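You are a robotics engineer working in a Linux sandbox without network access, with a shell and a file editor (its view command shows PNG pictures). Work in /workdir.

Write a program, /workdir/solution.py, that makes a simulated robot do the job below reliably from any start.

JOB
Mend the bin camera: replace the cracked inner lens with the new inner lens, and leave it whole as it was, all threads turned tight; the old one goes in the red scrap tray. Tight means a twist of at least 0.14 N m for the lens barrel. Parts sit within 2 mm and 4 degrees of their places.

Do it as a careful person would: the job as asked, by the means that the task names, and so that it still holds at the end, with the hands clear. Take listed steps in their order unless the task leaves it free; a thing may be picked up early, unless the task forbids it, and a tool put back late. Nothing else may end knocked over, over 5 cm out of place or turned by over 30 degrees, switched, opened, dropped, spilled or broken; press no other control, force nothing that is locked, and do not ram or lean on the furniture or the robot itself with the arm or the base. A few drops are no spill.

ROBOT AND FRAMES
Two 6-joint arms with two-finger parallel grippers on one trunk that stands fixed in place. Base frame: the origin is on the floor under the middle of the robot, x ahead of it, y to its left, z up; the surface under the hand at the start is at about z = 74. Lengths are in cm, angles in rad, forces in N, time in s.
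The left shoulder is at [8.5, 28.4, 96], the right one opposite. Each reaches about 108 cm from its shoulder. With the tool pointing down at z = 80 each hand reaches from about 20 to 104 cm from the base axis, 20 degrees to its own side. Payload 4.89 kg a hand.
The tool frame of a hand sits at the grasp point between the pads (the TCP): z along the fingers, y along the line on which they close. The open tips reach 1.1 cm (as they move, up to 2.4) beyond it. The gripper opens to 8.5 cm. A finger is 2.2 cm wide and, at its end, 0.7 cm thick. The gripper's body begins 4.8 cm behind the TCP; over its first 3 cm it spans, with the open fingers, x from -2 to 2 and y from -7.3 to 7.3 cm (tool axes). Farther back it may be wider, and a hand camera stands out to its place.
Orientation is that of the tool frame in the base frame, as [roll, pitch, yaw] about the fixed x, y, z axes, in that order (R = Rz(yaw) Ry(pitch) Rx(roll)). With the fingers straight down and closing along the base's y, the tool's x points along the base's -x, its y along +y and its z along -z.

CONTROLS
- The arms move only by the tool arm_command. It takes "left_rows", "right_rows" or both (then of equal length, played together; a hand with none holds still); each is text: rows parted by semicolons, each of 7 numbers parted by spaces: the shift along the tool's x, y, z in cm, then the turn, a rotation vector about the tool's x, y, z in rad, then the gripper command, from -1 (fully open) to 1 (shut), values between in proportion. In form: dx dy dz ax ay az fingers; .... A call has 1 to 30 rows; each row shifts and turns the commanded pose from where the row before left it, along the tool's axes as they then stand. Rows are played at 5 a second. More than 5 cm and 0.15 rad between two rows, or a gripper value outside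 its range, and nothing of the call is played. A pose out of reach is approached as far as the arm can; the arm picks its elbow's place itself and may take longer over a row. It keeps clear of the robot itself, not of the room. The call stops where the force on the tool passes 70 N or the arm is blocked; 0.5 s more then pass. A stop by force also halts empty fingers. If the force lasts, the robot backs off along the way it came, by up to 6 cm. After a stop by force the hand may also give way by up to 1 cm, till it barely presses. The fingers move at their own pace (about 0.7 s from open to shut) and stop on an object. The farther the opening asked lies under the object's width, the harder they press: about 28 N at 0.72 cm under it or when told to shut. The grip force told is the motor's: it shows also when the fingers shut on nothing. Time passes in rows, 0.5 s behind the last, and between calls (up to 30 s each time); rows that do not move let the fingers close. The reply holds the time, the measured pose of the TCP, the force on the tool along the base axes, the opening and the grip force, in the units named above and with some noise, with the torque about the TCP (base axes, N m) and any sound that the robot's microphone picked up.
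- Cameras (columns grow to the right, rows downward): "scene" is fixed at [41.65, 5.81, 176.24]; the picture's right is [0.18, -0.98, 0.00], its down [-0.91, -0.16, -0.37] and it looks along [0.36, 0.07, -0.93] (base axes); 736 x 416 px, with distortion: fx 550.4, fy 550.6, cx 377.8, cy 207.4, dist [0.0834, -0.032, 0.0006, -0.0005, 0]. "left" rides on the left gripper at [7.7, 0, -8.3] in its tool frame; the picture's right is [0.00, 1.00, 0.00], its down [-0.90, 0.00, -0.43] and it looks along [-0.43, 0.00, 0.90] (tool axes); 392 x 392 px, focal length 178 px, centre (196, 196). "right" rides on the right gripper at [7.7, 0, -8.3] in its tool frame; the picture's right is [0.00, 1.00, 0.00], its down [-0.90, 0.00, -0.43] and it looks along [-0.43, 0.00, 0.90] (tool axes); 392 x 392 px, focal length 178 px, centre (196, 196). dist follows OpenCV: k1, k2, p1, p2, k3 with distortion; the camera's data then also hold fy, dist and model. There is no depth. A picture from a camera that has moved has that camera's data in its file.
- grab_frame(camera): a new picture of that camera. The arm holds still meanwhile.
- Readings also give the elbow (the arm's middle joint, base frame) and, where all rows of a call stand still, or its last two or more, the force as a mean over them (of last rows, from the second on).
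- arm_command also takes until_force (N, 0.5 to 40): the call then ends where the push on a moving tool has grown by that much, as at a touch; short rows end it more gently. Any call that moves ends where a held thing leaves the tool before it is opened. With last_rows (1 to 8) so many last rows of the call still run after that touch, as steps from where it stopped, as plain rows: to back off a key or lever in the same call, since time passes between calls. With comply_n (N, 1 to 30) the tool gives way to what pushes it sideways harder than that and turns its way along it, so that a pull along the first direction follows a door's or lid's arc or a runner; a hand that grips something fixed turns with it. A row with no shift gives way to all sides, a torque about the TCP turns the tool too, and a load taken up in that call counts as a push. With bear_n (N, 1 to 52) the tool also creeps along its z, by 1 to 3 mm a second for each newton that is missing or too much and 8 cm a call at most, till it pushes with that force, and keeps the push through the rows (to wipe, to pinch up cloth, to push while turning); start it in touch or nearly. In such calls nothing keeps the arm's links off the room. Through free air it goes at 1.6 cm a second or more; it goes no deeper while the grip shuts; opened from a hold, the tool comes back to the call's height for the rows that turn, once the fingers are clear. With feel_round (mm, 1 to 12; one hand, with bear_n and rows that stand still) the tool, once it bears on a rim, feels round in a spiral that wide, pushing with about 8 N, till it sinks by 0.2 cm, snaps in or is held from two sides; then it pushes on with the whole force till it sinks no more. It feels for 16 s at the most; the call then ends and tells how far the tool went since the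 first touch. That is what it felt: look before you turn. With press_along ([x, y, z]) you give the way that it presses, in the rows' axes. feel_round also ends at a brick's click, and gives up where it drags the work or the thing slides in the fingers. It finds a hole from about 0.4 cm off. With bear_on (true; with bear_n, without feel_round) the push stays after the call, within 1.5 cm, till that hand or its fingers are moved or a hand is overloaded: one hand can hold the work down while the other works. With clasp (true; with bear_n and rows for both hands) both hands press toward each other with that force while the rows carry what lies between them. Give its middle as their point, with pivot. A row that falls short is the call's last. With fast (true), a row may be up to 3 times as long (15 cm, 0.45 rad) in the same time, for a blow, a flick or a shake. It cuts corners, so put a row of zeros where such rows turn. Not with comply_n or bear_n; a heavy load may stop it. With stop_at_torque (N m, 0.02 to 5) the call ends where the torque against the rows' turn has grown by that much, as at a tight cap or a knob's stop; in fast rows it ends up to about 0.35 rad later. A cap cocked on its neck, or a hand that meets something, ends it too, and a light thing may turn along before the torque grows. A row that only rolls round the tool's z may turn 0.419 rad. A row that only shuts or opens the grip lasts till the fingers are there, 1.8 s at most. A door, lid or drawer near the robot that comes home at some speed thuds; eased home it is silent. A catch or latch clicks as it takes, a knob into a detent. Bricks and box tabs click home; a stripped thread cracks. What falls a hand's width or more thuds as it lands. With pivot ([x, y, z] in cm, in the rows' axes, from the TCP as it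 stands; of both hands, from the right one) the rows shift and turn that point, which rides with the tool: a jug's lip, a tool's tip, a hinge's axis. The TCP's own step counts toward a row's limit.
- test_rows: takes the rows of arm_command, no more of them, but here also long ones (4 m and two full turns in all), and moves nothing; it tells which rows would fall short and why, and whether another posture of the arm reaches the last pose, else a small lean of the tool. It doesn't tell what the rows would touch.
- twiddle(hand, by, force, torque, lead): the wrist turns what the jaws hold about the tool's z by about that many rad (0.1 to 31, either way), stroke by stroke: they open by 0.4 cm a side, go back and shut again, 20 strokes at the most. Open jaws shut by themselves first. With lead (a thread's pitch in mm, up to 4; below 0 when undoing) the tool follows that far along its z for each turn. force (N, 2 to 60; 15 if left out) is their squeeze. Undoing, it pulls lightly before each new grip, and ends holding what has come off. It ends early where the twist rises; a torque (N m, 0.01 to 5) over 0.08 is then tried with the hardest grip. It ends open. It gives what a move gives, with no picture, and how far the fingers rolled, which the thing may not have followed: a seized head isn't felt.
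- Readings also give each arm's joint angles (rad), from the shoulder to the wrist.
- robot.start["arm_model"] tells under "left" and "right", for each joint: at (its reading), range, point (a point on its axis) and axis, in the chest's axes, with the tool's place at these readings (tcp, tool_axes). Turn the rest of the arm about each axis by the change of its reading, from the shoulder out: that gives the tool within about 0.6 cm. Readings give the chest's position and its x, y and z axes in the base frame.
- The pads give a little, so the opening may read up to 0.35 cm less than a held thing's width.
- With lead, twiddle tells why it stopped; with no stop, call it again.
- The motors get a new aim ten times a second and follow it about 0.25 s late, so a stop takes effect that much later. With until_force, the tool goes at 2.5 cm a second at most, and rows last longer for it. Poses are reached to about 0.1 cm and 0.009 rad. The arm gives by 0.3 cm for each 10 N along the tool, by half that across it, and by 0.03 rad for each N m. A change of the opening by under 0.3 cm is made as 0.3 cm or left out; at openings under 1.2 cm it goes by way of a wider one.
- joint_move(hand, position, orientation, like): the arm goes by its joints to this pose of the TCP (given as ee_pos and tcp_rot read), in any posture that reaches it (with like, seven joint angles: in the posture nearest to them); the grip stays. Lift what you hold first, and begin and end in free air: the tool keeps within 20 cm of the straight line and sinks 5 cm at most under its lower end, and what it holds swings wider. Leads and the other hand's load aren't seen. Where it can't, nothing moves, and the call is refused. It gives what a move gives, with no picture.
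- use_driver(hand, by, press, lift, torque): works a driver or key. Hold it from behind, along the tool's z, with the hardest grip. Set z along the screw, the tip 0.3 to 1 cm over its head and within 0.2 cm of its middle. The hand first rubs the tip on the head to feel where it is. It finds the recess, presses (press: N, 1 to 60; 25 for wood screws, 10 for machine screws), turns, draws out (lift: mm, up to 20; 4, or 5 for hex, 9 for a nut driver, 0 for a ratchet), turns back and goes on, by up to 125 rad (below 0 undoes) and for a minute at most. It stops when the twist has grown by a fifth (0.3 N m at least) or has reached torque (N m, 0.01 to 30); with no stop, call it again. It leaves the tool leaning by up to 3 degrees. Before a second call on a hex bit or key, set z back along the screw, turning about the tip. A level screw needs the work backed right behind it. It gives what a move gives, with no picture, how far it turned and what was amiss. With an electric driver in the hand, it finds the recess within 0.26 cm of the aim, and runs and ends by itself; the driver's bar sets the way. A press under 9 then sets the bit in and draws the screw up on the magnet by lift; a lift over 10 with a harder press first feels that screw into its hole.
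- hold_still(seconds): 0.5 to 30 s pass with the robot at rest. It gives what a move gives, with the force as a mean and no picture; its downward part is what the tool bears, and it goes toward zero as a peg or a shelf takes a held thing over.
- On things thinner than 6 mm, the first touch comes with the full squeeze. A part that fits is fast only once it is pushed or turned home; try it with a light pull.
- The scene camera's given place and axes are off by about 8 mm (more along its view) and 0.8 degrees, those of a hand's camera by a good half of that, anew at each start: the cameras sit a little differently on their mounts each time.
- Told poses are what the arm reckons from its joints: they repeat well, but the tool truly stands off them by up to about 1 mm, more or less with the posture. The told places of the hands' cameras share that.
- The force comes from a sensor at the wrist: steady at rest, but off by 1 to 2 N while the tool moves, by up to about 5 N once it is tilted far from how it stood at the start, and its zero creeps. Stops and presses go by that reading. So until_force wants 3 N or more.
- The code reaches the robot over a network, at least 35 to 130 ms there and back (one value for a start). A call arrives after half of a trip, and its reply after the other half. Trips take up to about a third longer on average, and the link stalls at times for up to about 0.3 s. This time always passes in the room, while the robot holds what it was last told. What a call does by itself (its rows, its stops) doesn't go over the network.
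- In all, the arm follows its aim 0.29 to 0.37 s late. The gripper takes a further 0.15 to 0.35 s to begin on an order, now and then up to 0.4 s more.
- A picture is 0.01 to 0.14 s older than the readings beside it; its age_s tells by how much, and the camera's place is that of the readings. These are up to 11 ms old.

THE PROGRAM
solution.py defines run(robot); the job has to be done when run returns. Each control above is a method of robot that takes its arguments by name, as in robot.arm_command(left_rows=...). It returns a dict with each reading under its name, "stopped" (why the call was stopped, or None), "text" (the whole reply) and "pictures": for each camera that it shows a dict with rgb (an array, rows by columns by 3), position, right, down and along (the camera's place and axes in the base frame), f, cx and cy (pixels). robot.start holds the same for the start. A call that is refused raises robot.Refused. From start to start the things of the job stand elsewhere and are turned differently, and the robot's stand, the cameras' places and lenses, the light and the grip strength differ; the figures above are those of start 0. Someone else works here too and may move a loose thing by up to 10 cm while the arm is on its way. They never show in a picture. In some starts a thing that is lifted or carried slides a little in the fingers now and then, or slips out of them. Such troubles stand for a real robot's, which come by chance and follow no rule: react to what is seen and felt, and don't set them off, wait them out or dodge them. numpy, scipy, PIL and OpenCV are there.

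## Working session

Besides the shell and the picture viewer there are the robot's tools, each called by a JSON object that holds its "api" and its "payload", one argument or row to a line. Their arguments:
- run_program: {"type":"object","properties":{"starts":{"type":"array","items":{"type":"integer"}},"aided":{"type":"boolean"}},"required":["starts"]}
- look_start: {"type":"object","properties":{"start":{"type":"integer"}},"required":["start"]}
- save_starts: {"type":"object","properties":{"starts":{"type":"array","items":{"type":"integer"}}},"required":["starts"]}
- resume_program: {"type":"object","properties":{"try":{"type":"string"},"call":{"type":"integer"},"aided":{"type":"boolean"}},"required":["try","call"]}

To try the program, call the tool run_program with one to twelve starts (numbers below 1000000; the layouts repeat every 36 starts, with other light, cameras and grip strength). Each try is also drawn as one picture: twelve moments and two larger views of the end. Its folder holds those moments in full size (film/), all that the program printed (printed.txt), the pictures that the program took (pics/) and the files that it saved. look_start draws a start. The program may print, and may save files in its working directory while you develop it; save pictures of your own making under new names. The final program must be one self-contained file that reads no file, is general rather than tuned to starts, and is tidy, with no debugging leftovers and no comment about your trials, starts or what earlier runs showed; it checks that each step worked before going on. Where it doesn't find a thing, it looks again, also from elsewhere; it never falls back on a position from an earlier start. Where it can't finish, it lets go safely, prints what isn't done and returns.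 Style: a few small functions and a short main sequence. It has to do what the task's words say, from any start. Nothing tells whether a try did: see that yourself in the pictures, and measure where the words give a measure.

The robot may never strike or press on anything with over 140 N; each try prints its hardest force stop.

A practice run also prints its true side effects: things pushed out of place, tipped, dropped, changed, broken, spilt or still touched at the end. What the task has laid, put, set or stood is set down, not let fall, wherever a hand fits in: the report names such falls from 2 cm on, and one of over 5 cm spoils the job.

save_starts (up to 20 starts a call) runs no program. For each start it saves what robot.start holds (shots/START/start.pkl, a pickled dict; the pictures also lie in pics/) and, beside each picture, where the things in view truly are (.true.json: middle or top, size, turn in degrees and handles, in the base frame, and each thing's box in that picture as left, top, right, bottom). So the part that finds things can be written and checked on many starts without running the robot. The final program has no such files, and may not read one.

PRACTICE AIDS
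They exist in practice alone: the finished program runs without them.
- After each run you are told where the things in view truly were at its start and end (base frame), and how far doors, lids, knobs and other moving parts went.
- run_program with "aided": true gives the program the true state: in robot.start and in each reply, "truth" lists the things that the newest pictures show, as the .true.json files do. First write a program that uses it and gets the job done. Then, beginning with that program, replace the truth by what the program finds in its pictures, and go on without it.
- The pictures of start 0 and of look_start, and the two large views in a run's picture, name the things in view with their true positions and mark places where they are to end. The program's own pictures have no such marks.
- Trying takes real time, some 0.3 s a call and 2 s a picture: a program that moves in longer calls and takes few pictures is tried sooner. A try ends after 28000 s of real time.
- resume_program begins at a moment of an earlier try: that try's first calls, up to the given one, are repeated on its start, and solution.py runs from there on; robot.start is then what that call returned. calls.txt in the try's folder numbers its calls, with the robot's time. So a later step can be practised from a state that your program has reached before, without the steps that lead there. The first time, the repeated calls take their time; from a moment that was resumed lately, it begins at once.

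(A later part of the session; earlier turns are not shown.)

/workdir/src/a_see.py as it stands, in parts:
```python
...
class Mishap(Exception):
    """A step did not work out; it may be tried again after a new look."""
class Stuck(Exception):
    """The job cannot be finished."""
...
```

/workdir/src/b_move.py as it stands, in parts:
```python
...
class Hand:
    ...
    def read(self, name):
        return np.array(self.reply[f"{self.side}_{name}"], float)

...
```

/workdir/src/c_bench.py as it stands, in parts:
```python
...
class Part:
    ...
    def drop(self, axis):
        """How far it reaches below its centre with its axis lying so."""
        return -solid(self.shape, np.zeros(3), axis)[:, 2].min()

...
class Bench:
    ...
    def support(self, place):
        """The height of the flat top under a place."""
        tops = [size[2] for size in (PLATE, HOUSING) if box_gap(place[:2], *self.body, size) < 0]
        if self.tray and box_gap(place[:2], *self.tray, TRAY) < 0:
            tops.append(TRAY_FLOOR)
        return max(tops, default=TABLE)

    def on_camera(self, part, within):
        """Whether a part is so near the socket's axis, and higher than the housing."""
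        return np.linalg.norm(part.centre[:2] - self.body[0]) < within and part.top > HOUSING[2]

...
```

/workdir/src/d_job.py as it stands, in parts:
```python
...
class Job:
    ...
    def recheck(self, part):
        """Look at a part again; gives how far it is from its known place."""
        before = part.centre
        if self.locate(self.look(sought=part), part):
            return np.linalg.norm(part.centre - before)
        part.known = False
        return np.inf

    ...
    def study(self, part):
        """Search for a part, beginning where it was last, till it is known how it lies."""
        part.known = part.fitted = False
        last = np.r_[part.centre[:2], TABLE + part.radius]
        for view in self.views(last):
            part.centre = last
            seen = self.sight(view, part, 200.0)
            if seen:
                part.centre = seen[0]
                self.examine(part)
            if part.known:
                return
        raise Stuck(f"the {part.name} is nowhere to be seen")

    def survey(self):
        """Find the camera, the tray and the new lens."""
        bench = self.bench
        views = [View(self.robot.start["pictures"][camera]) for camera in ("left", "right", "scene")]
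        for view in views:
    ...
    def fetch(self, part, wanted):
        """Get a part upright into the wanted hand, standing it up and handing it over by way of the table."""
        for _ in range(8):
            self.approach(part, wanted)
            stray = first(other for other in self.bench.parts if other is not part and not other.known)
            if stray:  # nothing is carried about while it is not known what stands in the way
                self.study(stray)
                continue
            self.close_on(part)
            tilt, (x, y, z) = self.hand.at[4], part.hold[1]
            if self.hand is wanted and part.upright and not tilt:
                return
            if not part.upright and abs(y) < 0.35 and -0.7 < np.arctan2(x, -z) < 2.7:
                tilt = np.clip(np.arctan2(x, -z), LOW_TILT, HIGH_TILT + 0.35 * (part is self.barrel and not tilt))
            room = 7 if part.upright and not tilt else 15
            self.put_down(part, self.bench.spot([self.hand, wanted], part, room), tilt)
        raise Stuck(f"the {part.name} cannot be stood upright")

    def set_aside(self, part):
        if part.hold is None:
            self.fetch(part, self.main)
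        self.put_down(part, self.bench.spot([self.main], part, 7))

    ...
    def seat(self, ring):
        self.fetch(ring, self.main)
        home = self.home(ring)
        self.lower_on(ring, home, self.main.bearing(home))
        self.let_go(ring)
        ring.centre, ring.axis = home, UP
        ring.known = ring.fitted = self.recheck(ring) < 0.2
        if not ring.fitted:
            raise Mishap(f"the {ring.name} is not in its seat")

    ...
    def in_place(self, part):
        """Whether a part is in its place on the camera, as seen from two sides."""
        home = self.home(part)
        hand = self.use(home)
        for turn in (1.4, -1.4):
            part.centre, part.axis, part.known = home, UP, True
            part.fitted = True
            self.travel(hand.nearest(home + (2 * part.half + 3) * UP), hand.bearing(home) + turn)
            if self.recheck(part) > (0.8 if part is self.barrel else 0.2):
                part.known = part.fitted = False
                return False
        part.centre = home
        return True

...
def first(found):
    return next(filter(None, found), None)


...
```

```bash
cd /workdir && cat src/c_bench.py src/b_move.py
```

```text
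# ---------------------------------------------------------------- the bench

class Part:
    """A round loose part, and where it was last seen."""

    def __init__(self, name, colour, shape=RING):
        self.name, self.colour, self.shape = name, colour, shape
        self.radius, self.half = shape[0]
        self.slide = 1.2 + 0.7 * self.half  # the room to leave under it, as it may slide in the fingers
        self.centre, self.axis = None, UP
        self.known = True  # whether the way it lies is known
        self.fitted = False  # whether it is in its place on the camera
        self.hold = None  # its centre and axis in the tool's axes, while it is held

    @property
    def upright(self):
        """Whether it is known to stand flat on its foot; a part that may lean on something never is."""
        return self.known and np.array_equal(self.axis, UP)

    @property
    def looks(self):
        """The colour and shape to look for; a standing barrel is best told by its mouth."""
        if self.shape is BARREL and self.upright:
            return ("red", THROAT) if self.fitted else ("hollow", MOUTH)
        return self.colour, self.shape

    @property
    def top(self):
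        return self.centre[2] + self.drop(-self.axis)

    def drop(self, axis):
        """How far it reaches below its centre with its axis lying so."""
        return -solid(self.shape, np.zeros(3), axis)[:, 2].min()

    def gone(self, view):
        """Whether it lay loose, and a view shows bare table in its place."""
        if self.centre is None or self.fitted or self.hold:
            return False
        return view.sample(view.table, view.project(solid(0.8 * self.shape, self.centre, self.axis))).mean() > 0.8


def box_gap(points, centre, yaw, half):
    """How far points on the level lie outside a box; below 0 inside it."""
    turn = np.array([[np.cos(yaw), -np.sin(yaw)], [np.sin(yaw), np.cos(yaw)]])
    past = abs((points - centre[:2]) @ turn) - half[:2]
    return np.linalg.norm(np.maximum(past, 0), axis=-1) + np.minimum(past.max(axis=-1), 0)


def box_points(centre, yaw, half, height, count=9):
    """Points round the edge of a box at that height."""
    side = np.linspace(-1, 1, count)
    unit = np.array([p for s in side for p in ((s, -1), (s, 1), (-1, s), (1, s))]) * half[:2]
    turn = np.array([[np.cos(yaw), np.sin(yaw)], [-np.sin(yaw), np.cos(yaw)]])
    return np.column_stack([centre[:2] + unit @ turn, np.full(len(unit), height)])


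class Bench:
    """What stands where: the camera, the tray, the parts, and where the table is bare."""

    CELLS = np.moveaxis(np.mgrid[25:130, -80:81], 0, -1).astype(float)

    def __init__(self, parts):
        self.parts = parts
        self.body = self.tray = None  # each a centre and a yaw
        self.bare = np.zeros(self.CELLS.shape[:2], bool)
        self.depth = None

    def note(self, view):
        """Add the bare table in a view to the map, and work out how deep the rest is."""
        spots = np.dstack([self.CELLS, np.full(self.bare.shape, TABLE)])
        seen = view.sample(view.table, view.project(spots)) > 0.99
        distance = np.linalg.norm(view.frame()[0] - spots[seen].mean(axis=0)) if seen.any() else 0
        self.bare |= ndimage.minimum_filter(seen, 1 + 2 * int(distance / 45))
        clear = self.bare.copy()
        for centre, yaw, size in self.boxes():
            clear |= box_gap(self.CELLS, centre, yaw, size) < (3 if size[0] > 5 else 0.7)
        labels = ndimage.label(~clear)[0]
        clear |= np.bincount(labels.ravel())[labels] < 28
        self.depth = ndimage.distance_transform_edt(~clear) - ndimage.distance_transform_edt(clear)

    def boxes(self, without=None):
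        found = [(*self.body, size) for size in (PLATE, HOUSING, SOCKET) if self.body]
        if self.tray:
            found.append((*self.tray, TRAY))
        for part in self.parts:
            if part is not without and part.centre is not None and part.hold is None:
                reach = part.radius if part.upright else np.hypot(part.radius, part.half)
                found.append((part.centre, 0, (reach, reach, part.top)))
        return found

    def unknown(self, points):
        """How deep points lie in the ground that was never seen bare."""
        cells = np.moveaxis(points - self.CELLS[0, 0], -1, 0)
        return ndimage.map_coordinates(self.depth, cells, order=1, cval=10.0)

    def height(self, points, margin, without=None):
        """The height of what stands at these points or within the margin of them."""
        top = TABLE + np.clip(3 * (self.unknown(points) + margin), 0, 27)
        for centre, yaw, size in self.boxes(without):
            top = np.where(box_gap(points, centre, yaw, size) < margin, np.maximum(top, size[2]), top)
        return top

    def support(self, place):
        """The height of the flat top under a place."""
        tops = [size[2] for size in (PLATE, HOUSING) if box_gap(place[:2], *self.body, size) < 0]
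        if self.tray and box_gap(place[:2], *self.tray, TRAY) < 0:
            tops.append(TRAY_FLOOR)
        return max(tops, default=TABLE)

    def on_camera(self, part, within):
        """Whether a part is so near the socket's axis, and higher than the housing."""
        return np.linalg.norm(part.centre[:2] - self.body[0]) < within and part.top > HOUSING[2]

    def lie(self, part, sightings, unsure):
        """How a part lies, by its outlines; with nothing to lean on, flat is likeliest. Gives what fit gives."""
        tries = []
        for guess in (UP, -UP, *(np.array([np.cos(a), np.sin(a), 0]) for a in np.arange(6) * np.pi / 3)):
            free = miss, centre, axis, _ = fit(sightings, part.shape, part.centre, guess, 3.0, 0.4, unsure)
            tries.append((miss + 0.25 + 0.3 * min(abs(centre[2] - part.drop(axis) - self.support(centre)), 0.6), free))
            if guess[2] and self.height(centre[None, :2], part.radius + 1.3, part)[0] == TABLE:
                flat = fit(sightings, part.shape, np.r_[centre[:2], TABLE + part.half], guess, mount=unsure)
                tries.append((flat[0], flat))
        miss, centre, axis, mount = min(tries, key=lambda entry: entry[0] - 0.03 * entry[1][2][2])[1]
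        return miss, centre, barrel_axis(sightings, centre, axis) if part.shape is BARREL else axis, mount

    def headroom(self, hull, place, yaw, tilt=0.0, margin=1.5, without=None):
        """The least height of the tool over this place at which the hull clears everything."""
        points = hull @ attitude(yaw, tilt).T
        return np.max(self.height(place[:2] + points[:, :2], margin, without) - points[:, 2])

    def squeeze(self, hull, place, yaw, tilt=0.0, without=None):
        """How badly the hull fits in at this pose; 0 if there is room all round."""
        cost = sum(weight * np.clip(self.headroom(hull, place, yaw, tilt, margin, without) - place[2], 0, 3)
                   for margin, weight in ((0.1, 9), (0.8, 3), (2.0, 1), (3.5, 0.3)))
        if self.tray:  # both fingers have to keep to the same side of its wall
            tips = place + hull[hull[:, 2] > 2] @ attitude(yaw, tilt).T
            side = np.sign(box_gap(place[:2], *self.tray, TRAY))
            cost += 30 * max(1.0 - (side * box_gap(tips[:, :2], *self.tray, TRAY)).min(), 0)
        return cost

    def spot(self, hands, part, room, shun=None):
        """A bare place near the camera and off the table's edge that these hands reach, with room all round."""
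        gap = -self.depth
        if shun is not None:
            gap = np.minimum(gap, np.linalg.norm(self.CELLS - shun[:2], axis=-1) - 2)
        for centre, yaw, size in self.boxes(part):
            gap = np.minimum(gap, box_gap(self.CELLS, centre, yaw, size))
        inward = self.CELLS[..., 0] - np.percentile(self.CELLS[self.bare, 0], 1)
        cost = (np.linalg.norm(self.CELLS - self.body[0] + (12, 0), axis=-1)
                + 6 * np.maximum(room - gap, 0) + 2 * np.maximum(24 - inward, 0))
        for index in np.argsort(cost, axis=None):
            cell = self.CELLS.reshape(-1, 2)[index]
            if all(hand.ceiling(cell) > TABLE + 28 for hand in hands):
                return cell
        raise Stuck("there is no room to put a part down")


def find_body(views):
    """The bin camera's centre and yaw: a red mouth over a dark box on the bare table."""
    best, found = 1.2, None
    for view in views:
        dark = ~view.table & (view.bright < 0.8)
        for place, size, hull in view.patches("red", BARREL_HOME + MOUTH[0, 1]):
            for yaw in np.arange(0, np.pi, 0.04) if 1.5 < size < 4.2 else ():
                top = [box_points(place, yaw, (6.5, 1.5), HOUSING[2]), box_points(place, yaw, (9.7, 3.7), PLATE[2])]
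                rim = [box_points(place, yaw, np.add(PLATE, gap), TABLE) for gap in (1.0, 2.5)]
                score = (view.sample(dark, view.project(np.vstack(top))).mean()
                         + view.sample(view.table, view.project(np.vstack(rim))).mean())
                if score > best:
                    best, found = score, (place[:2], yaw)
    return found


def find_tray(view):
    """The red tray's centre and yaw, if it is seen whole: it covers the same ground at its rim and at its foot."""
    for _, size, hull in view.patches("red", TRAY[2]):
        rim, foot = (view.at_height(hull, height)[:, :2].astype(np.float32) for height in (TRAY[2], TABLE))
        area, ground = cv2.intersectConvexConvex(rim, foot) if 10 < size < 20 else (0, None)
        if area > 80:
            centre, sides, turn = cv2.minAreaRect(ground)
            if 11 < max(sides) < 16 and 8.5 < min(sides) < 13:
                return np.array(centre), np.radians(turn + 90 * (sides[1] > sides[0]))
    return None


# ---------------------------------------------------------------- moving

def attitude(yaw, tilt=0.0):
    """The tool's axes: fingers down, turned by yaw, the camera's side raised by tilt."""
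    return Rotation.from_euler("ZY", [yaw, np.pi + tilt]).as_matrix()


def wrap(angle):
    return (angle + np.pi) % (2 * np.pi) - np.pi


def line(start, goal, step, turn=0.12):
    """Poses from one to another, no more than a step and a turn apart."""
    change = goal - start
    return np.linspace(start, goal, int(max(np.linalg.norm(change[:3]) / step, np.linalg.norm(change[3:]) / turn)) + 2)


class Hand:
    """One arm. Its pose is told as x, y, z, yaw, tilt."""

    def __init__(self, robot, side):
        self.robot, self.side, self.reply = robot, side, robot.start
        self.root = np.array(robot.start["arm_model"][side]["point"][0][:2])
        self.opening, self.mount, self.length = 8.5, np.zeros(6), 81.4
        self.eye = self.rot.T @ (robot.start["pictures"][side]["position"] - self.pos)
        self.at = self.measured(0.0)
        self.aim = self.pos, self.rot

    def read(self, name):
        return np.array(self.reply[f"{self.side}_{name}"], float)

    @property
    def pos(self):
        return self.read("ee_pos")

    @property
    def rot(self):
        return Rotation.from_euler("xyz", self.read("tcp_rot")).as_matrix()

    @property
    def calibrated(self):
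        return self.mount.any()

    def measured(self, near_yaw):
        rot = self.rot
        yaw = near_yaw + wrap(np.arctan2(-rot[0, 1], rot[1, 1]) - near_yaw)
        return np.r_[self.pos, yaw, np.arctan2(rot[2, 0], -rot[2, 2])]

    def bearing(self, place):
        """The yaw at which the wrist is in the middle of its range over this place."""
        return np.arctan2(*(place[:2] - self.root)[::-1])

    def ceiling(self, place, yaw=0.0, tilt=0.0):
        """How high the tool gets over this place; 0 if it is out of reach."""
        along = attitude(yaw, tilt)[:, 2]
        wrist = place[:2] - 24.2 * along[:2] - self.root
        lean = np.arctan2(along[:2] @ wrist / np.linalg.norm(wrist), -along[2])
        span = np.sqrt(max(wrist @ wrist - 13.4 ** 2, 0)) - 10 * np.cos(lean)
        if not 20 < span < self.length:
            return 0.0
        return 96 + np.sqrt(self.length ** 2 - span ** 2) + 10 * np.sin(lean) + 24.2 * along[2]

    def reaches(self, place):
        return self.ceiling(place) > TABLE + 13

    def nearest(self, place, least=lambda spot: 0.0):
        """This place, or the nearest one at its height that the downward tool reaches, and the least height over it."""
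        spots = place + np.outer(np.linspace(0, 0.6, 120), np.r_[self.root - place[:2], 0.0])
        return next((spot for spot in spots if self.ceiling(spot) > max(place[2], least(spot))), place)

    def look(self):
        """A picture, with the camera's place reckoned from the tool's so that both share one error."""
        picture = self.robot.grab_frame(camera=self.side)["pictures"][self.side]
        return View({**picture, "position": self.pos + self.rot @ self.eye}, self.mount)

    def abandon(self, reason):
        """Give up a move, and go on from where the arm really is."""
        self.at, self.aim = self.measured(self.bearing(self.pos)), (self.pos, self.rot)
        raise Mishap(reason)

    def play(self, path, **options):
        rows = []
        for pose in path:
            (pos, rot), self.aim = self.aim, (pose[:3], attitude(*pose[3:]))
            turn = Rotation.from_matrix(rot.T @ self.aim[1]).as_rotvec()
            rows.append([*rot.T @ (pose[:3] - pos), *turn, 1 - self.opening / 4.25])
        text = ";".join(" ".join(f"{value:.6f}" for value in row) for row in rows)
        self.reply = self.robot.arm_command(**{f"{self.side}_rows": text}, **options)
        if "out of reach" in self.reply["text"]:
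            self.length -= 0.5
            self.abandon(f"the {self.side} arm fell short of a pose")
        return self.reply["stopped"]

    def move(self, pos=None, z=None, yaw=None, tilt=None, via=(), step=3.0, turn=0.12, rest=0, **options):
        """Go to a pose, straight or by way of others; what is left out stays. Gives the reason for a stop."""
        start, goal = self.at, self.at.copy()
        for index, value in ((slice(3), pos), (2, z), (3, yaw), (4, tilt)):
            if value is not None:
                goal[index] = value
        change, path = goal - start, [start]
        for pose in (*via, goal, *[goal] * rest):
            path.extend(line(path[-1], pose, step, turn)[1:])
        for first in range(0, len(path), 30):
            stop = self.play(path[first:first + 30], **options)
            if stop:
                weighted = change * (1, 1, 1, 100, 100)
                done = (self.measured(start[3] + change[3] / 2) - start) @ weighted
                self.at = start + change * np.clip(done / (change @ weighted + 1e-9), 0, 1)
                self.aim = self.at[:3], attitude(*self.at[3:])
                return stop
        self.at = goal
        return None

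    def fly(self, **goal):
        """A move through free air, after which the commanded pose is checked against the arm's."""
        stop = self.move(**goal)
        pos, rot = self.aim
        shift, turn = self.pos - pos, Rotation.from_matrix(rot.T @ self.rot).as_rotvec()
        if stop or np.linalg.norm(shift) > 1.5 or np.linalg.norm(turn) > 0.1:
            self.abandon(stop or f"the {self.side} arm is not where it was sent")
        gain = 1.0 if np.linalg.norm(shift) > 0.3 else 0.6
        self.aim = pos + gain * shift, rot @ Rotation.from_rotvec(0.4 * turn).as_matrix()

    def rise(self, by, step=3.0):
        """Go straight up by so much, or as far as the arm reaches."""
        spare = self.ceiling(self.at, *self.at[3:]) - self.at[2]
        self.fly(z=self.at[2] + np.clip(spare, 0, by), step=step)

    def grip(self, opening):
        """Open or shut the fingers; gives the width that they stop at."""
        self.opening = opening
        self.play([self.at, self.at])
        return float(self.read("grip_width"))

    def hull(self):
        """Points that bound the hand and its camera's line of sight, in the tool's axes."""
        half = max(self.opening, 4.6) / 2
        corners = [(x, y, z) for z, xs, ys in (
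            (2.3, (-1.1, 1.1), (half, half + 0.8)), (0.0, (-1.4, 1.4), (half + 2.2,)),
            (-1.5, (-2, 2), (half + 4.0,)), (-4.8, (-3, 0, 3), (2, 4, 7.3)),
            (-3.0, (4.5,), (0.5,)), (-6.0, (-5.5, 4.5), (0, 2.5)), (-6.5, (7, 8.6, 10.2), (1.5,)),
            (-12.0, (-5, 0, 5), (0, 4.5)), (-18.0, (-5, 5), (0, 4.5)), (-24.0, (-7, 7), (0, 7)),
        ) for x in xs for y in ys]
        return np.vstack([corners, np.multiply(corners, (1, -1, 1))])
```

```bash
cd /workdir && cat src/a_see.py; cat build.sh; cat dev/harness.py
```

```text
"""Mend the bin camera: take off the barrel and the rings under it, scrap the cracked
inner lens, build the stack up again on the new one and screw the barrel tight.

Lengths are in cm, angles in rad. A part's axis runs from its foot to its top.
"""
import cv2
import numpy as np
from scipy import ndimage
from scipy.optimize import least_squares
from scipy.signal import find_peaks
from scipy.spatial.transform import Rotation

UP = np.array([0.0, 0.0, 1.0])
TABLE = 74.0
TABLE_COLOUR = np.array([0.7, 1.0, 1.0], np.float32)

# Round shapes, as circles: (radius, height over the part's middle).
RING = np.array([(1.8, 0.875), (1.8, -0.425), (1.4, -0.875)])
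BARREL = np.array([(2.3, 3.35), (2.3, -3.35)])
MOUTH = np.array([(1.44, 3.4)])
THROAT = np.array([(1.5, 3.4), (1.5, 3.05)])  # the mouth with its depth, through which the filter shows

# The bin camera and the tray, as boxes: half length, half width, height of the top.
PLATE, HOUSING, SOCKET = (10.5, 4.5, TABLE + 0.5), (8.0, 3.0, TABLE + 4.55), (1.9, 1.9, TABLE + 5.8)
TRAY, TRAY_FLOOR = (6.5, 5.0, TABLE + 3.0), TABLE + 0.4
BARREL_HOME, LENS_HOME = TABLE + 8.0, TABLE + 6.2  # the heights of their middles when fitted
RING_PITCH, THREAD_PITCH = 1.3, 0.1
TIGHT = 0.22  # N m
GOOD_FIT = 1.0  # pixels between an outline and the edges seen

GRASP = 2.05  # the TCP over the middle of an upright part
STROKE = 4.8  # the turn of the wrist in one go
LOW_TILT, HIGH_TILT = -0.61, 0.96  # as far as the hand can lean just over the table
SIDEWAYS = (1.2, -1.2, 1.5, -1.5, 0.9, -0.9)  # turns of the wrist at which a lean keeps the arm off the table

# How strongly a pixel shows each colour, and the levels at which to cut out patches.
COLOURS = {
    "red": (lambda r, g, b: np.minimum(r - g, r - 2 * g + b), [0.15]),
    "yellow": (lambda r, g, b: np.minimum(r, g) - b, [0.22]),
    "green": (lambda r, g, b: g - np.maximum(r, b), [0.15]),
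    "blue": (lambda r, g, b: b - np.maximum(r, g), [0.15]),
    "black": (lambda r, g, b: np.minimum(0.6 - (2 * g - r), 0.2) - 3 * np.maximum(np.maximum(r, b) - g - 0.1, 0), [0.1]),
    "hollow": (lambda r, g, b: 0.3 - (r + g + b) / 3, np.arange(0.5, 1.7, 0.1)),
}


class Mishap(Exception):
    """A step did not work out; it may be tried again after a new look."""


class Stuck(Exception):
    """The job cannot be finished."""


# ---------------------------------------------------------------- seeing

class View:
    """A picture, evened out to the table's colour, with its camera."""

    def __init__(self, picture, mount=np.zeros(6)):
        self.camera, self.mount = picture, mount
        rgb = cv2.GaussianBlur(picture["rgb"].astype(np.float32), (0, 0), 0.8)
        r, g, b = rgb.transpose(2, 0, 1)
        teal = (g > 1.15 * r) & (b > 1.05 * r) & (g > 40)
        tint = np.median(rgb[teal], axis=0) if teal.sum() > 500 else 150 * TABLE_COLOUR
        self.rgb = (rgb / tint * TABLE_COLOUR).astype(np.float32)
        self.bright = self.rgb.max(axis=2)
        r, g, b = self.rgb.transpose(2, 0, 1) / (self.rgb[..., 1] + 1e-3)
        self.table = (r > 0.5) & (r < 0.9) & (abs(b - 1) < 0.11) & (self.bright > 0.35)
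        self.paper = (r > 0.92) & (r < 1.25) & (abs(b - 1) < 0.25) & (self.bright > 0.55)

    def frame(self, shift=0.0):
        """The camera's place and axes, set right by the error of its mount."""
        mount = self.mount + shift
        axes = np.array([self.camera[name] for name in ("right", "down", "along")])
        turn = cv2.Rodrigues(mount[3:])[0]
        return self.camera["position"] + mount[:3] @ axes, turn @ axes

    def lens(self):
        cam = self.camera
        focal = np.array([cam["f"], cam.get("fy", cam["f"])])
        return focal, np.array([cam["cx"], cam["cy"]]) - 0.5, cam.get("dist", np.zeros(5))[:2]

    def project(self, points, shift=0.0):
        (eye, axes), (focal, middle, (k1, k2)) = self.frame(shift), self.lens()
        local = (points - eye) @ axes.T
        flat = local[..., :2] / np.maximum(local[..., 2:], 0.1)
        square = np.minimum((flat ** 2).sum(axis=-1, keepdims=True), 1.0)
        return flat * (1 + k1 * square + k2 * square ** 2) * focal + middle

    def at_height(self, pixels, height):
        """The points at that height which these pixels show."""
        (eye, axes), (focal, middle, (k1, k2)) = self.frame(), self.lens()
        flat = (pixels - middle) / focal
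        square = (flat ** 2).sum(axis=-1, keepdims=True)
        rays = flat / (1 + k1 * square + k2 * square ** 2) @ axes[:2] + axes[2]
        return eye + rays * (height - eye[2]) / np.minimum(rays[..., 2:], -0.05)

    def sample(self, image, pixels, outside=0.0):
        spots = np.moveaxis(pixels[..., ::-1], -1, 0)
        return ndimage.map_coordinates(image.astype(np.float32), spots, order=1, cval=outside)

    def strength(self, colour):
        return COLOURS[colour][0](*self.rgb.transpose(2, 0, 1))

    def cover(self, clouds):
        """The pixels that lie within the outlines of some clouds of points."""
        mask = np.zeros(self.bright.shape, np.uint8)
        for points in clouds:
            cv2.fillConvexPoly(mask, cv2.convexHull(self.project(points).round().astype(np.int32)), 1)
        return mask > 0

    def patches(self, colour, height, hidden=False):
        """(place, size, hull) of each whole patch of a colour, taken to lie at that height."""
        share = np.where(hidden, 0, self.strength(colour) / (self.bright + 0.15))
        if colour == "black":  # bridge the bright band round the barrel
            share = ndimage.grey_closing(share, 7)
        (eye, axes), corner = self.frame(), np.subtract(share.shape[::-1], 1)
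        for level in COLOURS[colour][1]:
            mask = ndimage.binary_opening(share > level, np.ones((2, 2))).astype(np.uint8)
            for contour in cv2.findContours(mask, cv2.RETR_LIST, cv2.CHAIN_APPROX_SIMPLE)[0]:
                if cv2.contourArea(contour, oriented=True) < -12 and ((contour > 0) & (contour < corner)).all():
                    middle, sides, _ = cv2.minAreaRect(contour)
                    place = self.at_height(np.array(middle), height)
                    size = (max(sides) + 1) * ((place - eye) @ axes[2]) / self.camera["f"]
                    yield place, size, cv2.convexHull(contour)[:, 0].astype(float)

    def around(self, mask, hull):
        """The share of a patch's surroundings that lies in the mask."""
        points, normals = round_hull(hull)
        return self.sample(mask, points + 4 * normals).mean()

    def edges(self, colour, hull):
        """Points along a patch's hull where its colour really ends, to a part of a pixel."""
        points, normals = round_hull(hull)
        steps = np.arange(-3.0, 4.1, 0.25)
        rays = points[:, None] + steps[:, None] * normals[:, None]
        profile = self.sample(self.strength(colour), rays, np.nan)
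        drop = np.nan_to_num(profile[:, :-4] - profile[:, 4:])
        peak = drop.max(axis=1)
        weight = np.maximum(drop - 0.6 * peak[:, None], 0) + 1e-9
        points = points + normals * (weight @ steps[2:-2] / weight.sum(axis=1))[:, None]
        return points[peak > 0.25 * np.percentile(peak, 75)]


def round_hull(hull, count=64):
    """Evenly spaced points round a convex outline, with their outward normals."""
    loop = np.vstack([hull, hull[:1]])
    length = np.r_[0, np.cumsum(np.linalg.norm(np.diff(loop, axis=0), axis=1))]
    marks = np.linspace(0, length[-1], count, endpoint=False)
    points = np.column_stack([np.interp(marks, length, loop[:, i]) for i in (0, 1)])
    along = np.roll(points, -2, axis=0) - np.roll(points, 2, axis=0)
    return points, along[:, ::-1] * (1, -1) / (np.linalg.norm(along, axis=1, keepdims=True) + 1e-9)


def across(axis):
    """Two directions at right angles to an axis and to each other."""
    first = np.cross(axis, (0.6, 0.0, 0.8) if abs(axis[2]) < 0.3 else (1.0, 0.0, 0.0))
    first /= np.linalg.norm(first)
    return np.array([first, np.cross(axis, first)])


def solid(shape, centre, axis):
    """Points on the circles of a round shape."""
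    angles = np.linspace(0, 2 * np.pi, 48, endpoint=False)
    circle = np.column_stack([np.cos(angles), np.sin(angles)]) @ across(axis)
    return np.vstack([centre + radius * circle + height * axis for radius, height in shape])


def beyond(points, cloud):
    """How far each point lies outside the convex outline of a cloud of points."""
    corners = cloud[cv2.convexHull(cloud.astype(np.float32), returnPoints=False)[:, 0]]
    normals = (np.roll(corners, -1, axis=0) - corners)[:, ::-1] * (1, -1)
    normals /= np.linalg.norm(normals, axis=1, keepdims=True) + 1e-12
    return (points @ normals.T - (corners * normals).sum(axis=1)).max(axis=1)


def gaps(shape, edges, outline, upper):
    """How far edges lie off a shape's outline. A ring's shaded wall may show its colour or not."""
    if shape is THROAT:
        return np.max([beyond(edges, circle) for circle in np.split(outline, 2)], axis=0)
    whole = beyond(edges, outline)
    return np.clip(0, whole, beyond(edges, outline[upper])) if shape is RING else whole


def fit(sightings, shape, centre, axis, rise=0.0, lean=0.0, mount=0.0):
    """Lay a shape's outline on the edges seen in some views.

    Its place on the level is free; rise, lean and mount tell how unsure its height, its
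    axis and the camera's mount are. Gives the miss in pixels, centre, axis and mount error.
    """
    slack = np.r_[5.0, 5.0, rise, lean, lean, mount * np.repeat([0.4, 0.01], 3)]
    free, upper = np.flatnonzero(slack), solid(shape, np.zeros(3), axis)[:, 2] > 0

    def unpack(values):
        change = np.zeros(11)
        change[free] = values * slack[free]
        leaned = axis + change[3:5] @ across(axis)
        return centre + change[:3], leaned / np.linalg.norm(leaned), change[5:]

    def misses(values):
        place, leaned, shift = unpack(values)
        points = solid(shape, place, leaned)
        return np.concatenate([gaps(shape, edges, view.project(points, shift), upper) for view, edges in sightings])

    best = least_squares(lambda values: np.r_[misses(values), values], np.zeros(len(free)),
                         loss="soft_l1", f_scale=0.5, x_scale="jac", max_nfev=40).x
    return (np.minimum(abs(misses(best)), 3.0).mean(), *unpack(best))


def barrel_axis(sightings, centre, axis):
    """The axis, turned round if need be: the barrel's foot has the wider mouth and a bright band."""
    def shade(points):
        return np.array([view.sample(view.bright, view.project(points)) for view, _ in sightings])

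    if abs(axis[2]) > 0.8:
        axis = axis * np.sign(axis[2])
        hole, rim = (np.median(shade(solid([(radius, BARREL[0, 1])], centre, axis))) for radius in (1.0, 1.7))
        return axis if rim > hole + 0.12 else -axis
    ridge, band = centre + BARREL[0, 0] * UP, np.outer(np.linspace(2.0, 3.0, 11), axis)
    return axis if shade(ridge - band).max(axis=1).sum() > shade(ridge + band).max(axis=1).sum() else -axis


def cracked(view, centre):
    """Whether an upright lens shows the many thin spokes of a crack; reflections are few and broad."""
    spokes = []
    for radius in (0.4, 0.55, 0.7):
        shade = view.sample(view.rgb[..., 0], view.project(solid([(radius, 0.3)], centre, UP)))
        loop = np.r_[np.roll(shade, -shade.argmin()), shade.min()]
        spokes.append(len(find_peaks(loop, prominence=0.035)[0]))
    return np.mean(spokes) > 3
#!/bin/sh
cd /workdir; cat src/a_see.py src/b_move.py src/c_bench.py src/d_job.py "$@" > solution.py; cd /tmp && python3 -c "import ast;ast.parse(open('/workdir/solution.py').read())"; wc -l /workdir/solution.py


# ======== development harness ========
import pickle as _pk, time as _time, functools as _ft, traceback as _tb
np.set_printoptions(precision=2, suppress=True, linewidth=220)
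_LOG = open("log.txt", "w"); _S = dict(n=0, depth=0, truth={}, clock=0, job=None, calls=0, tag="")
_NAMES = {"lens barrel": "lens barrel", "cracked lens": "cracked inner lens", "new lens": "inner lens", "iris ring": "iris ring", "outer lens": "outer lens", "light filter": "light filter"}
def _log(*a): print(f"{_S['calls']:4d} {_S['clock']:6.1f}", "  " * _S["depth"], *a, file=_LOG, flush=True)
def _err(p):
    t = _S["truth"].get(_NAMES[p.name])
    if not t or p.centre is None: return "(unseen)"
    c = np.array(t["centre"], float)
    return f"err {p.centre - c} true {c} tilt {t['tilt']} axis {p.axis}" + ("" if p.known else " UNKNOWN")
class _Proxy:
    def __init__(s, r): s.r = r; s.start = r.start; s.Refused = r.Refused; s.state = r.start
    def _t(s, rep):
        if _S["calls"] > _BUDGET: raise RuntimeError("dev budget")
        _S["calls"] += 1; _S["clock"] = rep.get("clock", _S["clock"])
        if "truth" in rep: _S["truth"] = {x["name"]: x for x in rep["truth"]}
    def arm_command(s, **k):
        if _HOOK: k = _HOOK(s, k) or k
        rep = s.r.arm_command(**k); s._t(rep); s.state = rep
        side = "left" if "left_rows" in k else "right"
        std = ('clock', 'left_', 'right_', 'chest', 'left joints', 'right joints', 'stopped', 'stops so far')
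        ex = [l for l in rep['text'].split('\n') if not l.startswith(std)]
        opt = {a: b for a, b in k.items() if not a.endswith("rows") and (a, b) != ("until_force", 12)}
        if rep["stopped"] or ex or opt or np.linalg.norm(rep[side + "_contact_force"]) > 8:
            _log(">", side[0], opt or "", rep[side + "_ee_pos"], "F", rep[side + "_contact_force"], "Mz", rep[side + "_moment"][2], "w", rep[side + "_grip_width"], (rep["stopped"] or "")[:60], ex or "")
        return rep
    def grab_frame(s, camera):
        rep = s.r.grab_frame(camera=camera); s._t(rep); _S["n"] += 1
        job = _S["job"]
        rep["state"] = {k: v for k, v in s.state.items() if k != "pictures"}; rep["side"] = camera
        rep["mount"] = next((h.mount for h in job.hands if h.side == camera), np.zeros(6))
        _pk.dump(rep, open(f"{_S['n']:03d}_{_S['tag']}.pkl", "wb"))
        return rep
    def __getattr__(s, n): return getattr(s.r, n)
def _wrap(name, quiet=False):
    f = getattr(Job, name)
    @_ft.wraps(f)
    def g(self, *a, **k):
        _S["job"] = self; part = next((x for x in a if isinstance(x, Part)), None)
        args = [x.name if isinstance(x, Part) else x.side if isinstance(x, Hand) else '' if isinstance(x, list) else np.round(x, 2) if isinstance(x, (float, np.ndarray)) else x for x in a]
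        if not quiet: _log(name, self.hand.side[0], *args)
        _S["depth"] += 1; old = _S["tag"]; _S["tag"] = name + ("-" + part.name.split()[0] if part else "") if name not in ("recheck", "check_hold") else old
        try: r = f(self, *a, **k)
        except (Mishap, Stuck) as e:
            if not getattr(e, "told", 0): _log("!!", type(e).__name__, e); e.told = 1
            raise
        finally: _S["depth"] -= 1; _S["tag"] = old
        if name == "recheck": _log(f"see#{_S['n']} {part.name} away {r:.2f} miss {_S.get('miss', -1):.2f}", _err(part))
        if name in ("calibrate", "study"): _log(f"= #{_S['n']} miss {_S.get('miss', -1):.2f}", _err(part), np.round(self.hand.mount, 3).tolist() if name == "calibrate" else "")
        if name == "find_new_lens": _log(f"new#{_S['n']} miss {_S.get('miss', -1):.2f}", _err(self.new))
        if name == "check_hold": _log("hold", part.hold[0])
        if name == "grasp": _log("grasp", r[0], "yaw-b %.2f tilt %.2f" % (r[1] - self.hand.bearing(r[0]), r[2]))
        return r
    setattr(Job, name, g)
for _n in ("survey find_new_lens calibrate study approach close_on put_down lower_on unscrew lift_barrel scrap seat screw_on free_hand take_stock in_place set_aside withdraw take_off_barrel take_off_rings build").split():
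    if hasattr(Job, _n): _wrap(_n)
for _n in ("recheck", "grasp", "check_hold"): _wrap(_n, True)
_fit = fit
def fit(*a, **k):
    r = _fit(*a, **k); _S["miss"] = r[0]; return r
_lie = Bench.lie
def _lie2(*a):
    r = _lie(*a); _S["miss"] = r[0]; return r
Bench.lie = _lie2
_HOOK = None; _BUDGET = 1200
_run = run
def run(robot):
    t = _time.time()
    try: _run(_Proxy(robot))
    except Exception: _log(_tb.format_exc()); print(_tb.format_exc()[-600:])
    _log("END real %.0f" % (_time.time() - t), {n: (x.get("centre", x.get("top")), x.get("tilt")) for n, x in _S["truth"].items()})
_fly = Hand.fly
def _fly2(self, **g):
    _fly(self, **g)
    d = np.linalg.norm(self.pos - self.at[:3]); a = np.linalg.norm(Rotation.from_matrix(attitude(*self.at[3:]).T @ self.rot).as_rotvec())
    if d > 0.4 or a > 0.03: _log("OFF %.2f cm %.3f rad" % (d, a))
Hand.fly = _fly2
_near = Hand.nearest
def _near2(self, place, *a):
    r = _near(self, place, *a); d = np.linalg.norm(r - _near(self, place))
    if d > 0.3: _log("SHY %.1f" % d, place)
    return r
Hand.nearest = _near2
_cr = cracked
def cracked(view, centre):
    n = []
    for radius in (0.4, 0.55, 0.7):
        shade = view.sample(view.rgb[..., 0], view.project(solid([(radius, 0.3)], centre, UP)))
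        n.append(len(find_peaks(np.r_[np.roll(shade, -shade.argmin()), shade.min()], prominence=0.035)[0]))
    _log("SPOKES", n)
    return _cr(view, centre)
_gone = Part.gone
def _gone2(self, view):
    r = _gone(self, view)
    if r and self.known: _log("GONE", self.name, _err(self))
    return r
Part.gone = _gone2
_grip = Hand.grip
def _grip2(self, opening):
    before = self.read("moment")[2]; r = _grip(self, opening)
    if opening == 7.0: _log("TWIST %.2f idle %.2f" % (before, self.read("moment")[2]))
    return r
Hand.grip = _grip2
```

```bash
cd /workdir && rm -rf src_v6 && cp -r src src_v6 && python3 - <<'E'
import re
p='src/d_job.py'; s=open(p).read()
old='''            if part.known:
                return
        raise Stuck(f"the {part.name} is nowhere to be seen")
'''
new='''            if part.known:
                return
        cover = first(other for other in self.bench.parts if self.bench.perched(other))
        if cover and part is not self.barrel:
            self.set_aside(cover)
            raise Mishap(f"the {part.name} may have been under the {cover.name}")
        raise Stuck(f"the {part.name} is nowhere to be seen")
'''
assert old in s; s=s.replace(old,new)
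old='''            stray = first(other for other in self.bench.parts if other is not part and not other.known)
            if stray:  # nothing is carried about while it is not known what stands in the way
                self.study(stray)
                continue
'''
new='''            if not self.barrel.known and part is not self.barrel:  # it may stand in the way of what is carried
                self.study(self.barrel)
                continue
'''
assert old in s; s=s.replace(old,new)
old='ring.known = ring.fitted = self.recheck(ring) < 0.2'
assert old in s; s=s.replace(old,'ring.known = ring.fitted = self.recheck(ring) < SEATED')
old='(0.8 if part is self.barrel else 0.2)'
assert old in s; s=s.replace(old,'(0.8 if part is self.barrel else SEATED)')
open(p,'w').write(s)
p='src/c_bench.py'; s=open(p).read()
old='''    def lie(self, part, sightings, unsure):
'''
new='''    def perched(self, part):
        """Whether a loose part is known to lie on top of another."""
        if not part.known or part.hold or self.on_camera(part, 3):
            return False
        return part.centre[2] - part.drop(part.axis) > self.support(part.centre) + 0.9

    def lie(self, part, sightings, unsure):
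'''
assert old in s; s=s.replace(old,new); open(p,'w').write(s)
p='src/a_see.py'; s=open(p).read()
old='''GOOD_FIT = 1.0'''
new='''SEATED = 0.17  # as far off its place as a ring that is in its seat may seem
GOOD_FIT = 1.0'''
assert old in s; s=s.replace(old,new); open(p,'w').write(s)
E
cat dev/chaos.py; ./lg.sh runs/039_start1145 150 | tail -80; ls runs | tail -5; cat lg.sh ms2.sh
```

```text
# ======== dev: let parts fall on purpose, to practise the recovery ========
_C = dict(rng=None, left=3)
_plain = _Proxy.arm_command
def _chaos(s, **k):
    if _C["rng"] is None: _C["rng"] = np.random.default_rng(int(s.start["pictures"]["scene"]["rgb"].sum()) + _SEED)
    rng, job = _C["rng"], _S["job"]
    key = "left_rows" if "left_rows" in k else "right_rows"
    held = job and [p for p in job.bench.parts if p.hold is not None]
    rows = np.array([[float(v) for v in r.split()] for r in k[key].split(";")])
    if held and len(k) == 1 and _C["left"] and abs(job.hand.at[4]) < 0.01 and np.linalg.norm(rows[:, :2].sum(0)) > 4 and len(rows) < 30 and rng.random() < _P * (2 if held[0] is job.barrel else 1):
        _C["left"] -= 1
        n = int(rng.integers(1, min(len(rows), 14))); turns = int(rng.choice([0, 0, 1] if held[0] is job.barrel else [0, 3, 6]))
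        first_ = [*rows[:n], *[[0, 0, 0, 0, 0.13, 0, 1]] * turns]
        out = first_ + [[0, 0, 0, 0, 0, 0, -0.7]] * 4 + [[0, 0, 0, 0, -0.13, 0, -0.7]] * turns
        _log("DROP", held[0].name, "row", n, "of", len(rows), "tilt", turns * 0.13)
        fmt = lambda rs: ";".join(" ".join(f"{v:.6f}" for v in r) for r in rs)
        if len(out) > 30: _plain(s, **{key: fmt(first_)}); out = out[len(first_):]
        rep = _plain(s, **{key: fmt(out)}); rep["stopped"] = "dev drop"
        return rep
    return _plain(s, **k)
_Proxy.arm_command = _chaos
_P, _SEED, _BUDGET = 0.22, 2, 1000
039_start1152
039_start1153
039_start1154
039_start1155
039_start1156
#!/bin/sh
# lg.sh RUN [width] : compact log
sed -e 's/stopped in row [0-9]* ([a-z]* hand): //' -e 's/the force on the tool changed.*/TOUCH/' -e "s/{'until_force': \([0-9]*\)}/uf\1/" -e "s/{'stop_at_torque': \([0-9.]*\)}/tq\1/" -e 's/ tilt 0 axis \[0. 0. 1.\]//' -e 's/\[ */[/g' -e 's/\([0-9.]\)  */\1 /g' /workdir/runs/$1/log.txt | cut -c1-${2:-170}
#!/bin/sh
for d in /workdir/runs/$1_*; do b=$(basename $d); o=$(/workdir/lg.sh $b 170 | grep -E "DROP|GONE|STALE|!!|= #|held thing left the tool;  |OFF|SHY|Error|away inf" | grep -v "dev drop" | grep -v ",.*,.*,.*,.*," | grep -v "Mishap the held" | sed -e 's/err \[[^]]*\]//' -e 's/F \[.*the held thing left the tool;/SLIP/' | head -${2:-14}); [ -n "$o" ] && echo "== $b" && echo "$o"; done; truesed: can't read /workdir/runs/runs/039_start1145/log.txt: No such file or directory
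```

```bash
cd /workdir && ./build.sh dev/harness.py dev/chaos.py
```

```text
1286 /workdir/solution.py
```

{"api": "run_program", "payload": {
  "starts": [1145,1157,1158,1159,1160,1161],
  "aided": true
}}

```text
start 1145: the program ran to its end; ended at 821 s after 425 calls; force stops 0; side effects: none; picture: runs/040_start1145/film.png
truly, at the start (base frame, cm): inner lens middle [76.5, 31.9, 74.9], turned 107.0 degrees; light filter middle [77.5, 15.0, 84.1], turned -90.0 degrees; lens barrel middle [77.5, 15.0, 82.0], turned -90.0 degrees; red scrap tray top [80.5, -20.0, 74.4], turned 90.0 degrees
truly, at the end (base frame, cm): light filter middle [77.5, 15.0, 84.1], turned -113.0 degrees; lens barrel middle [77.5, 15.0, 82.0], turned 63.0 degrees; cracked inner lens middle [80.7, -19.9, 75.3], turned -126.0 degrees; red scrap tray top [80.5, -20.0, 74.4], turned 90.0 degrees
The new lens is fitted, the barrel is tight and the cracked lens is in the tray.

start 1157: the program ran to its end; ended at 970 s after 461 calls; force stops 0; side effects: none; picture: runs/040_start1157/film.png
truly, at the start (base frame, cm): inner lens middle [75.9, 31.5, 74.9], turned 87.0 degrees; light filter middle [72.5, 15.0, 84.1], turned -90.0 degrees; lens barrel middle [72.5, 15.0, 82.0], turned -90.0 degrees; red scrap tray top [75.5, -20.0, 74.4], turned 90.0 degrees; scrap tray middle [75.5, -20.0, 75.5], turned -90.0 degrees
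truly, at the end (base frame, cm): light filter middle [72.5, 15.0, 84.1], turned -130.0 degrees; lens barrel middle [72.5, 15.0, 82.0], turned 136.0 degrees; cracked inner lens middle [75.6, -20.0, 75.3], turned -52.0 degrees; red scrap tray top [75.5, -20.0, 74.4], turned 90.0 degrees
The new lens is fitted, the barrel is tight and the cracked lens is in the tray.

start 1158: the program ran to its end; ended at 696 s after 282 calls; force stops 0; side effects: none; picture: runs/040_start1158/film.png
truly, at the start (base frame, cm): inner lens middle [93.0, 25.1, 74.9], turned 6.0 degrees; light filter middle [82.5, 10.0, 84.1], turned -90.0 degrees; lens barrel middle [82.5, 10.0, 82.0], turned -90.0 degrees; red scrap tray top [85.5, -25.0, 74.4], turned 90.0 degrees; scrap tray middle [85.5, -25.0, 75.5], turned -90.0 degrees
truly, at the end (base frame, cm): inner lens middle [93.0, 25.1, 74.9], turned 6.0 degrees; iris ring middle [82.5, 10.0, 81.5], turned -90.0 degrees; outer lens middle [82.5, 10.0, 82.8], turned -90.0 degrees; light filter middle [82.5, 10.0, 84.1], turned -90.0 degrees; lens barrel middle [46.6, 9.4, 76.3], turned 89.0 degrees; cracked inner lens middle [82.5, 10.0, 80.2], turned -90.0 degrees; red scrap tray top [85.5, -25.0, 74.4], turned 90.0 degrees
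Stopped: the lens barrel is nowhere to be seen. Not done: taking off the barrel; taking off the rings; scrapping the cracked lens; fitting the new lens, the rings and the barrel.

start 1159: the program ran to its end; ended at 429 s after 189 calls; force stops 0; side effects: none; picture: runs/040_start1159/film.png
truly, at the start (base frame, cm): inner lens middle [87.0, -12.3, 74.9], turned -100.0 degrees; light filter middle [77.5, -5.0, 84.1], turned -90.0 degrees; lens barrel middle [77.5, -5.0, 82.0], turned -90.0 degrees; red scrap tray top [80.5, -40.0, 74.4], turned 90.0 degrees
truly, at the end (base frame, cm): inner lens middle [87.0, -12.3, 74.9], turned -100.0 degrees; iris ring middle [77.5, -5.0, 81.5], turned -90.0 degrees; outer lens middle [77.4, -5.0, 82.8], turned -89.0 degrees; lens barrel middle [77.7, -5.8, 87.5], turned 115.0 degrees; cracked inner lens middle [77.5, -5.0, 80.2], turned -90.0 degrees; red scrap tray top [80.5, -40.0, 74.4], turned 90.0 degrees
Stopped: the lens barrel is nowhere to be seen. Not done: taking off the barrel; taking off the rings; scrapping the cracked lens; fitting the new lens, the rings and the barrel.

start 1160: the program ran to its end; ended at 463 s after 183 calls; force stops 0; side effects: cm barrel on the floor; picture: runs/040_start1160/film.png
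truly, at the start (base frame, cm): inner lens middle [63.4, 6.2, 74.9], turned -30.0 degrees; light filter middle [77.5, 0.0, 84.1], turned -90.0 degrees; lens barrel middle [77.5, 0.0, 82.0], turned -90.0 degrees; red scrap tray top [80.5, -35.0, 74.4], turned 90.0 degrees; scrap tray middle [80.5, -35.0, 75.5], turned -90.0 degrees
truly, at the end (base frame, cm): inner lens middle [63.4, 6.2, 74.9], turned -30.0 degrees; iris ring middle [77.5, 0.0, 81.5], turned -90.0 degrees; outer lens middle [77.5, 0.1, 82.8], turned -90.0 degrees; light filter middle [77.5, 0.1, 84.1], turned -90.0 degrees; cracked inner lens middle [77.5, 0.0, 80.2], turned -90.0 degrees; red scrap tray top [80.5, -35.0, 74.4], turned 90.0 degrees
Stopped: the lens barrel is nowhere to be seen. Not done: taking off the barrel; taking off the rings; scrapping the cracked lens; fitting the new lens, the rings and the barrel.

start 1161: the program ran to its end; ended at 1574 s after 710 calls; force stops 0; side effects: none; picture: runs/040_start1161/film.png
truly, at the start (base frame, cm): inner lens middle [85.1, 27.7, 74.9], turned 45.0 degrees; light filter middle [87.5, 5.0, 84.1], turned -90.0 degrees; lens barrel middle [87.5, 5.0, 82.0], turned -90.0 degrees; red scrap tray top [90.5, -30.0, 74.4], turned 90.0 degrees
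truly, at the end (base frame, cm): light filter middle [87.5, 5.0, 84.1], turned 51.0 degrees; lens barrel middle [87.5, 5.0, 82.0], turned 42.0 degrees; cracked inner lens middle [90.7, -30.0, 75.3], turned 84.0 degrees; red scrap tray top [90.5, -30.0, 74.4], turned 90.0 degrees
The new lens is fitted, the barrel is tight and the cracked lens is in the tray.
```

```bash
cd /workdir && for r in 1158 1159 1160; do echo == $r; ./lg.sh 040_start$r 190 | grep -v "^ *[0-9]* *[0-9.]* *> . tq" | sed -n '12,75p'; done
```

```text
== 1158
  58 125.7 hold [0. 0. 2.08]
  58 125.7 set_aside l lens barrel
  58 125.7 put_down l lens barrel [71. 10.]
  59 127.4 DROP lens barrel row 10 of 22 tilt 0.13
  60 131.7 > l  [77.57, 10.03, 93.95] F [-0.6, 0.3, -0.4] Mz 0.0 w 7.28 ['heard: thud, thud']
  60 131.7 !! Mishap dev drop
  60 131.7 free_hand l
  64 137.0 take_stock l
  64 137.0 study l lens barrel
 277 684.0 !! Stuck the lens barrel is nowhere to be seen
 277 684.0 withdraw l
 277 684.0 free_hand l
 282 696.0 END real 345 {'inner lens': ([93.0, 25.1, 74.9], 0), 'iris ring': ([82.5, 10.0, 81.5], 0), 'outer lens': ([82.5, 10.0, 82.8], 0), 'light filter': ([82.5, 10.0, 84.1], 0), 'lens ba
== 1159
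  58 124.5 hold [0. 0. 2.2]
  58 124.5 set_aside r lens barrel
  58 124.5 put_down r lens barrel [65. -5.]
  59 126.0 DROP lens barrel row 2 of 21 tilt 0.13
  60 128.7 !! Mishap dev drop
  60 128.7 free_hand r
  64 134.6 take_stock r
  64 134.6 in_place r lens barrel
  66 138.5 see#8 lens barrel away inf miss 1.81 err [-0.27 0.79 -5.5 ] true [77.7 -5.8 87.5] tilt 16 axis [0. 0. 1.] UNKNOWN
  66 138.5 study r lens barrel
 185 421.3 !! Stuck the lens barrel is nowhere to be seen
 185 421.3 withdraw r
 185 421.3 free_hand r
 189 429.4 END real 230 {'inner lens': ([87.0, -12.3, 74.9], 0), 'iris ring': ([77.5, -5.0, 81.5], 0), 'lens barrel': ([77.7, -5.8, 87.5], 16), 'cracked inner lens': ([77.5, -5.0, 80.2], 0),
== 1160
  59 128.4 !! Mishap the lens barrel has slid too far in the fingers
  59 128.4 free_hand l
  60 129.9 put_down l lens barrel [65. -3.] 0.0
  61 131.1 DROP lens barrel row 3 of 13 tilt 0.13
  62 134.0 > l  [75.41, -0.47, 93.91] F [-0.1, -0.1, -0.4] Mz 0.0 w 7.29 ['heard: thud']
  62 134.0 !! Mishap dev drop
  62 134.0 free_hand l
  66 140.5 take_stock l
  66 140.5 study l lens barrel
 178 450.8 !! Stuck the lens barrel is nowhere to be seen
 178 450.8 withdraw l
 178 450.8 free_hand l
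 183 463.2 END real 233 {'inner lens': ([63.4, 6.2, 74.9], 0), 'iris ring': ([77.5, 0.0, 81.5], 0), 'outer lens': ([77.5, 0.1, 82.8], 0), 'light filter': ([77.5, 0.1, 84.1], 0), 'cracked inn
```

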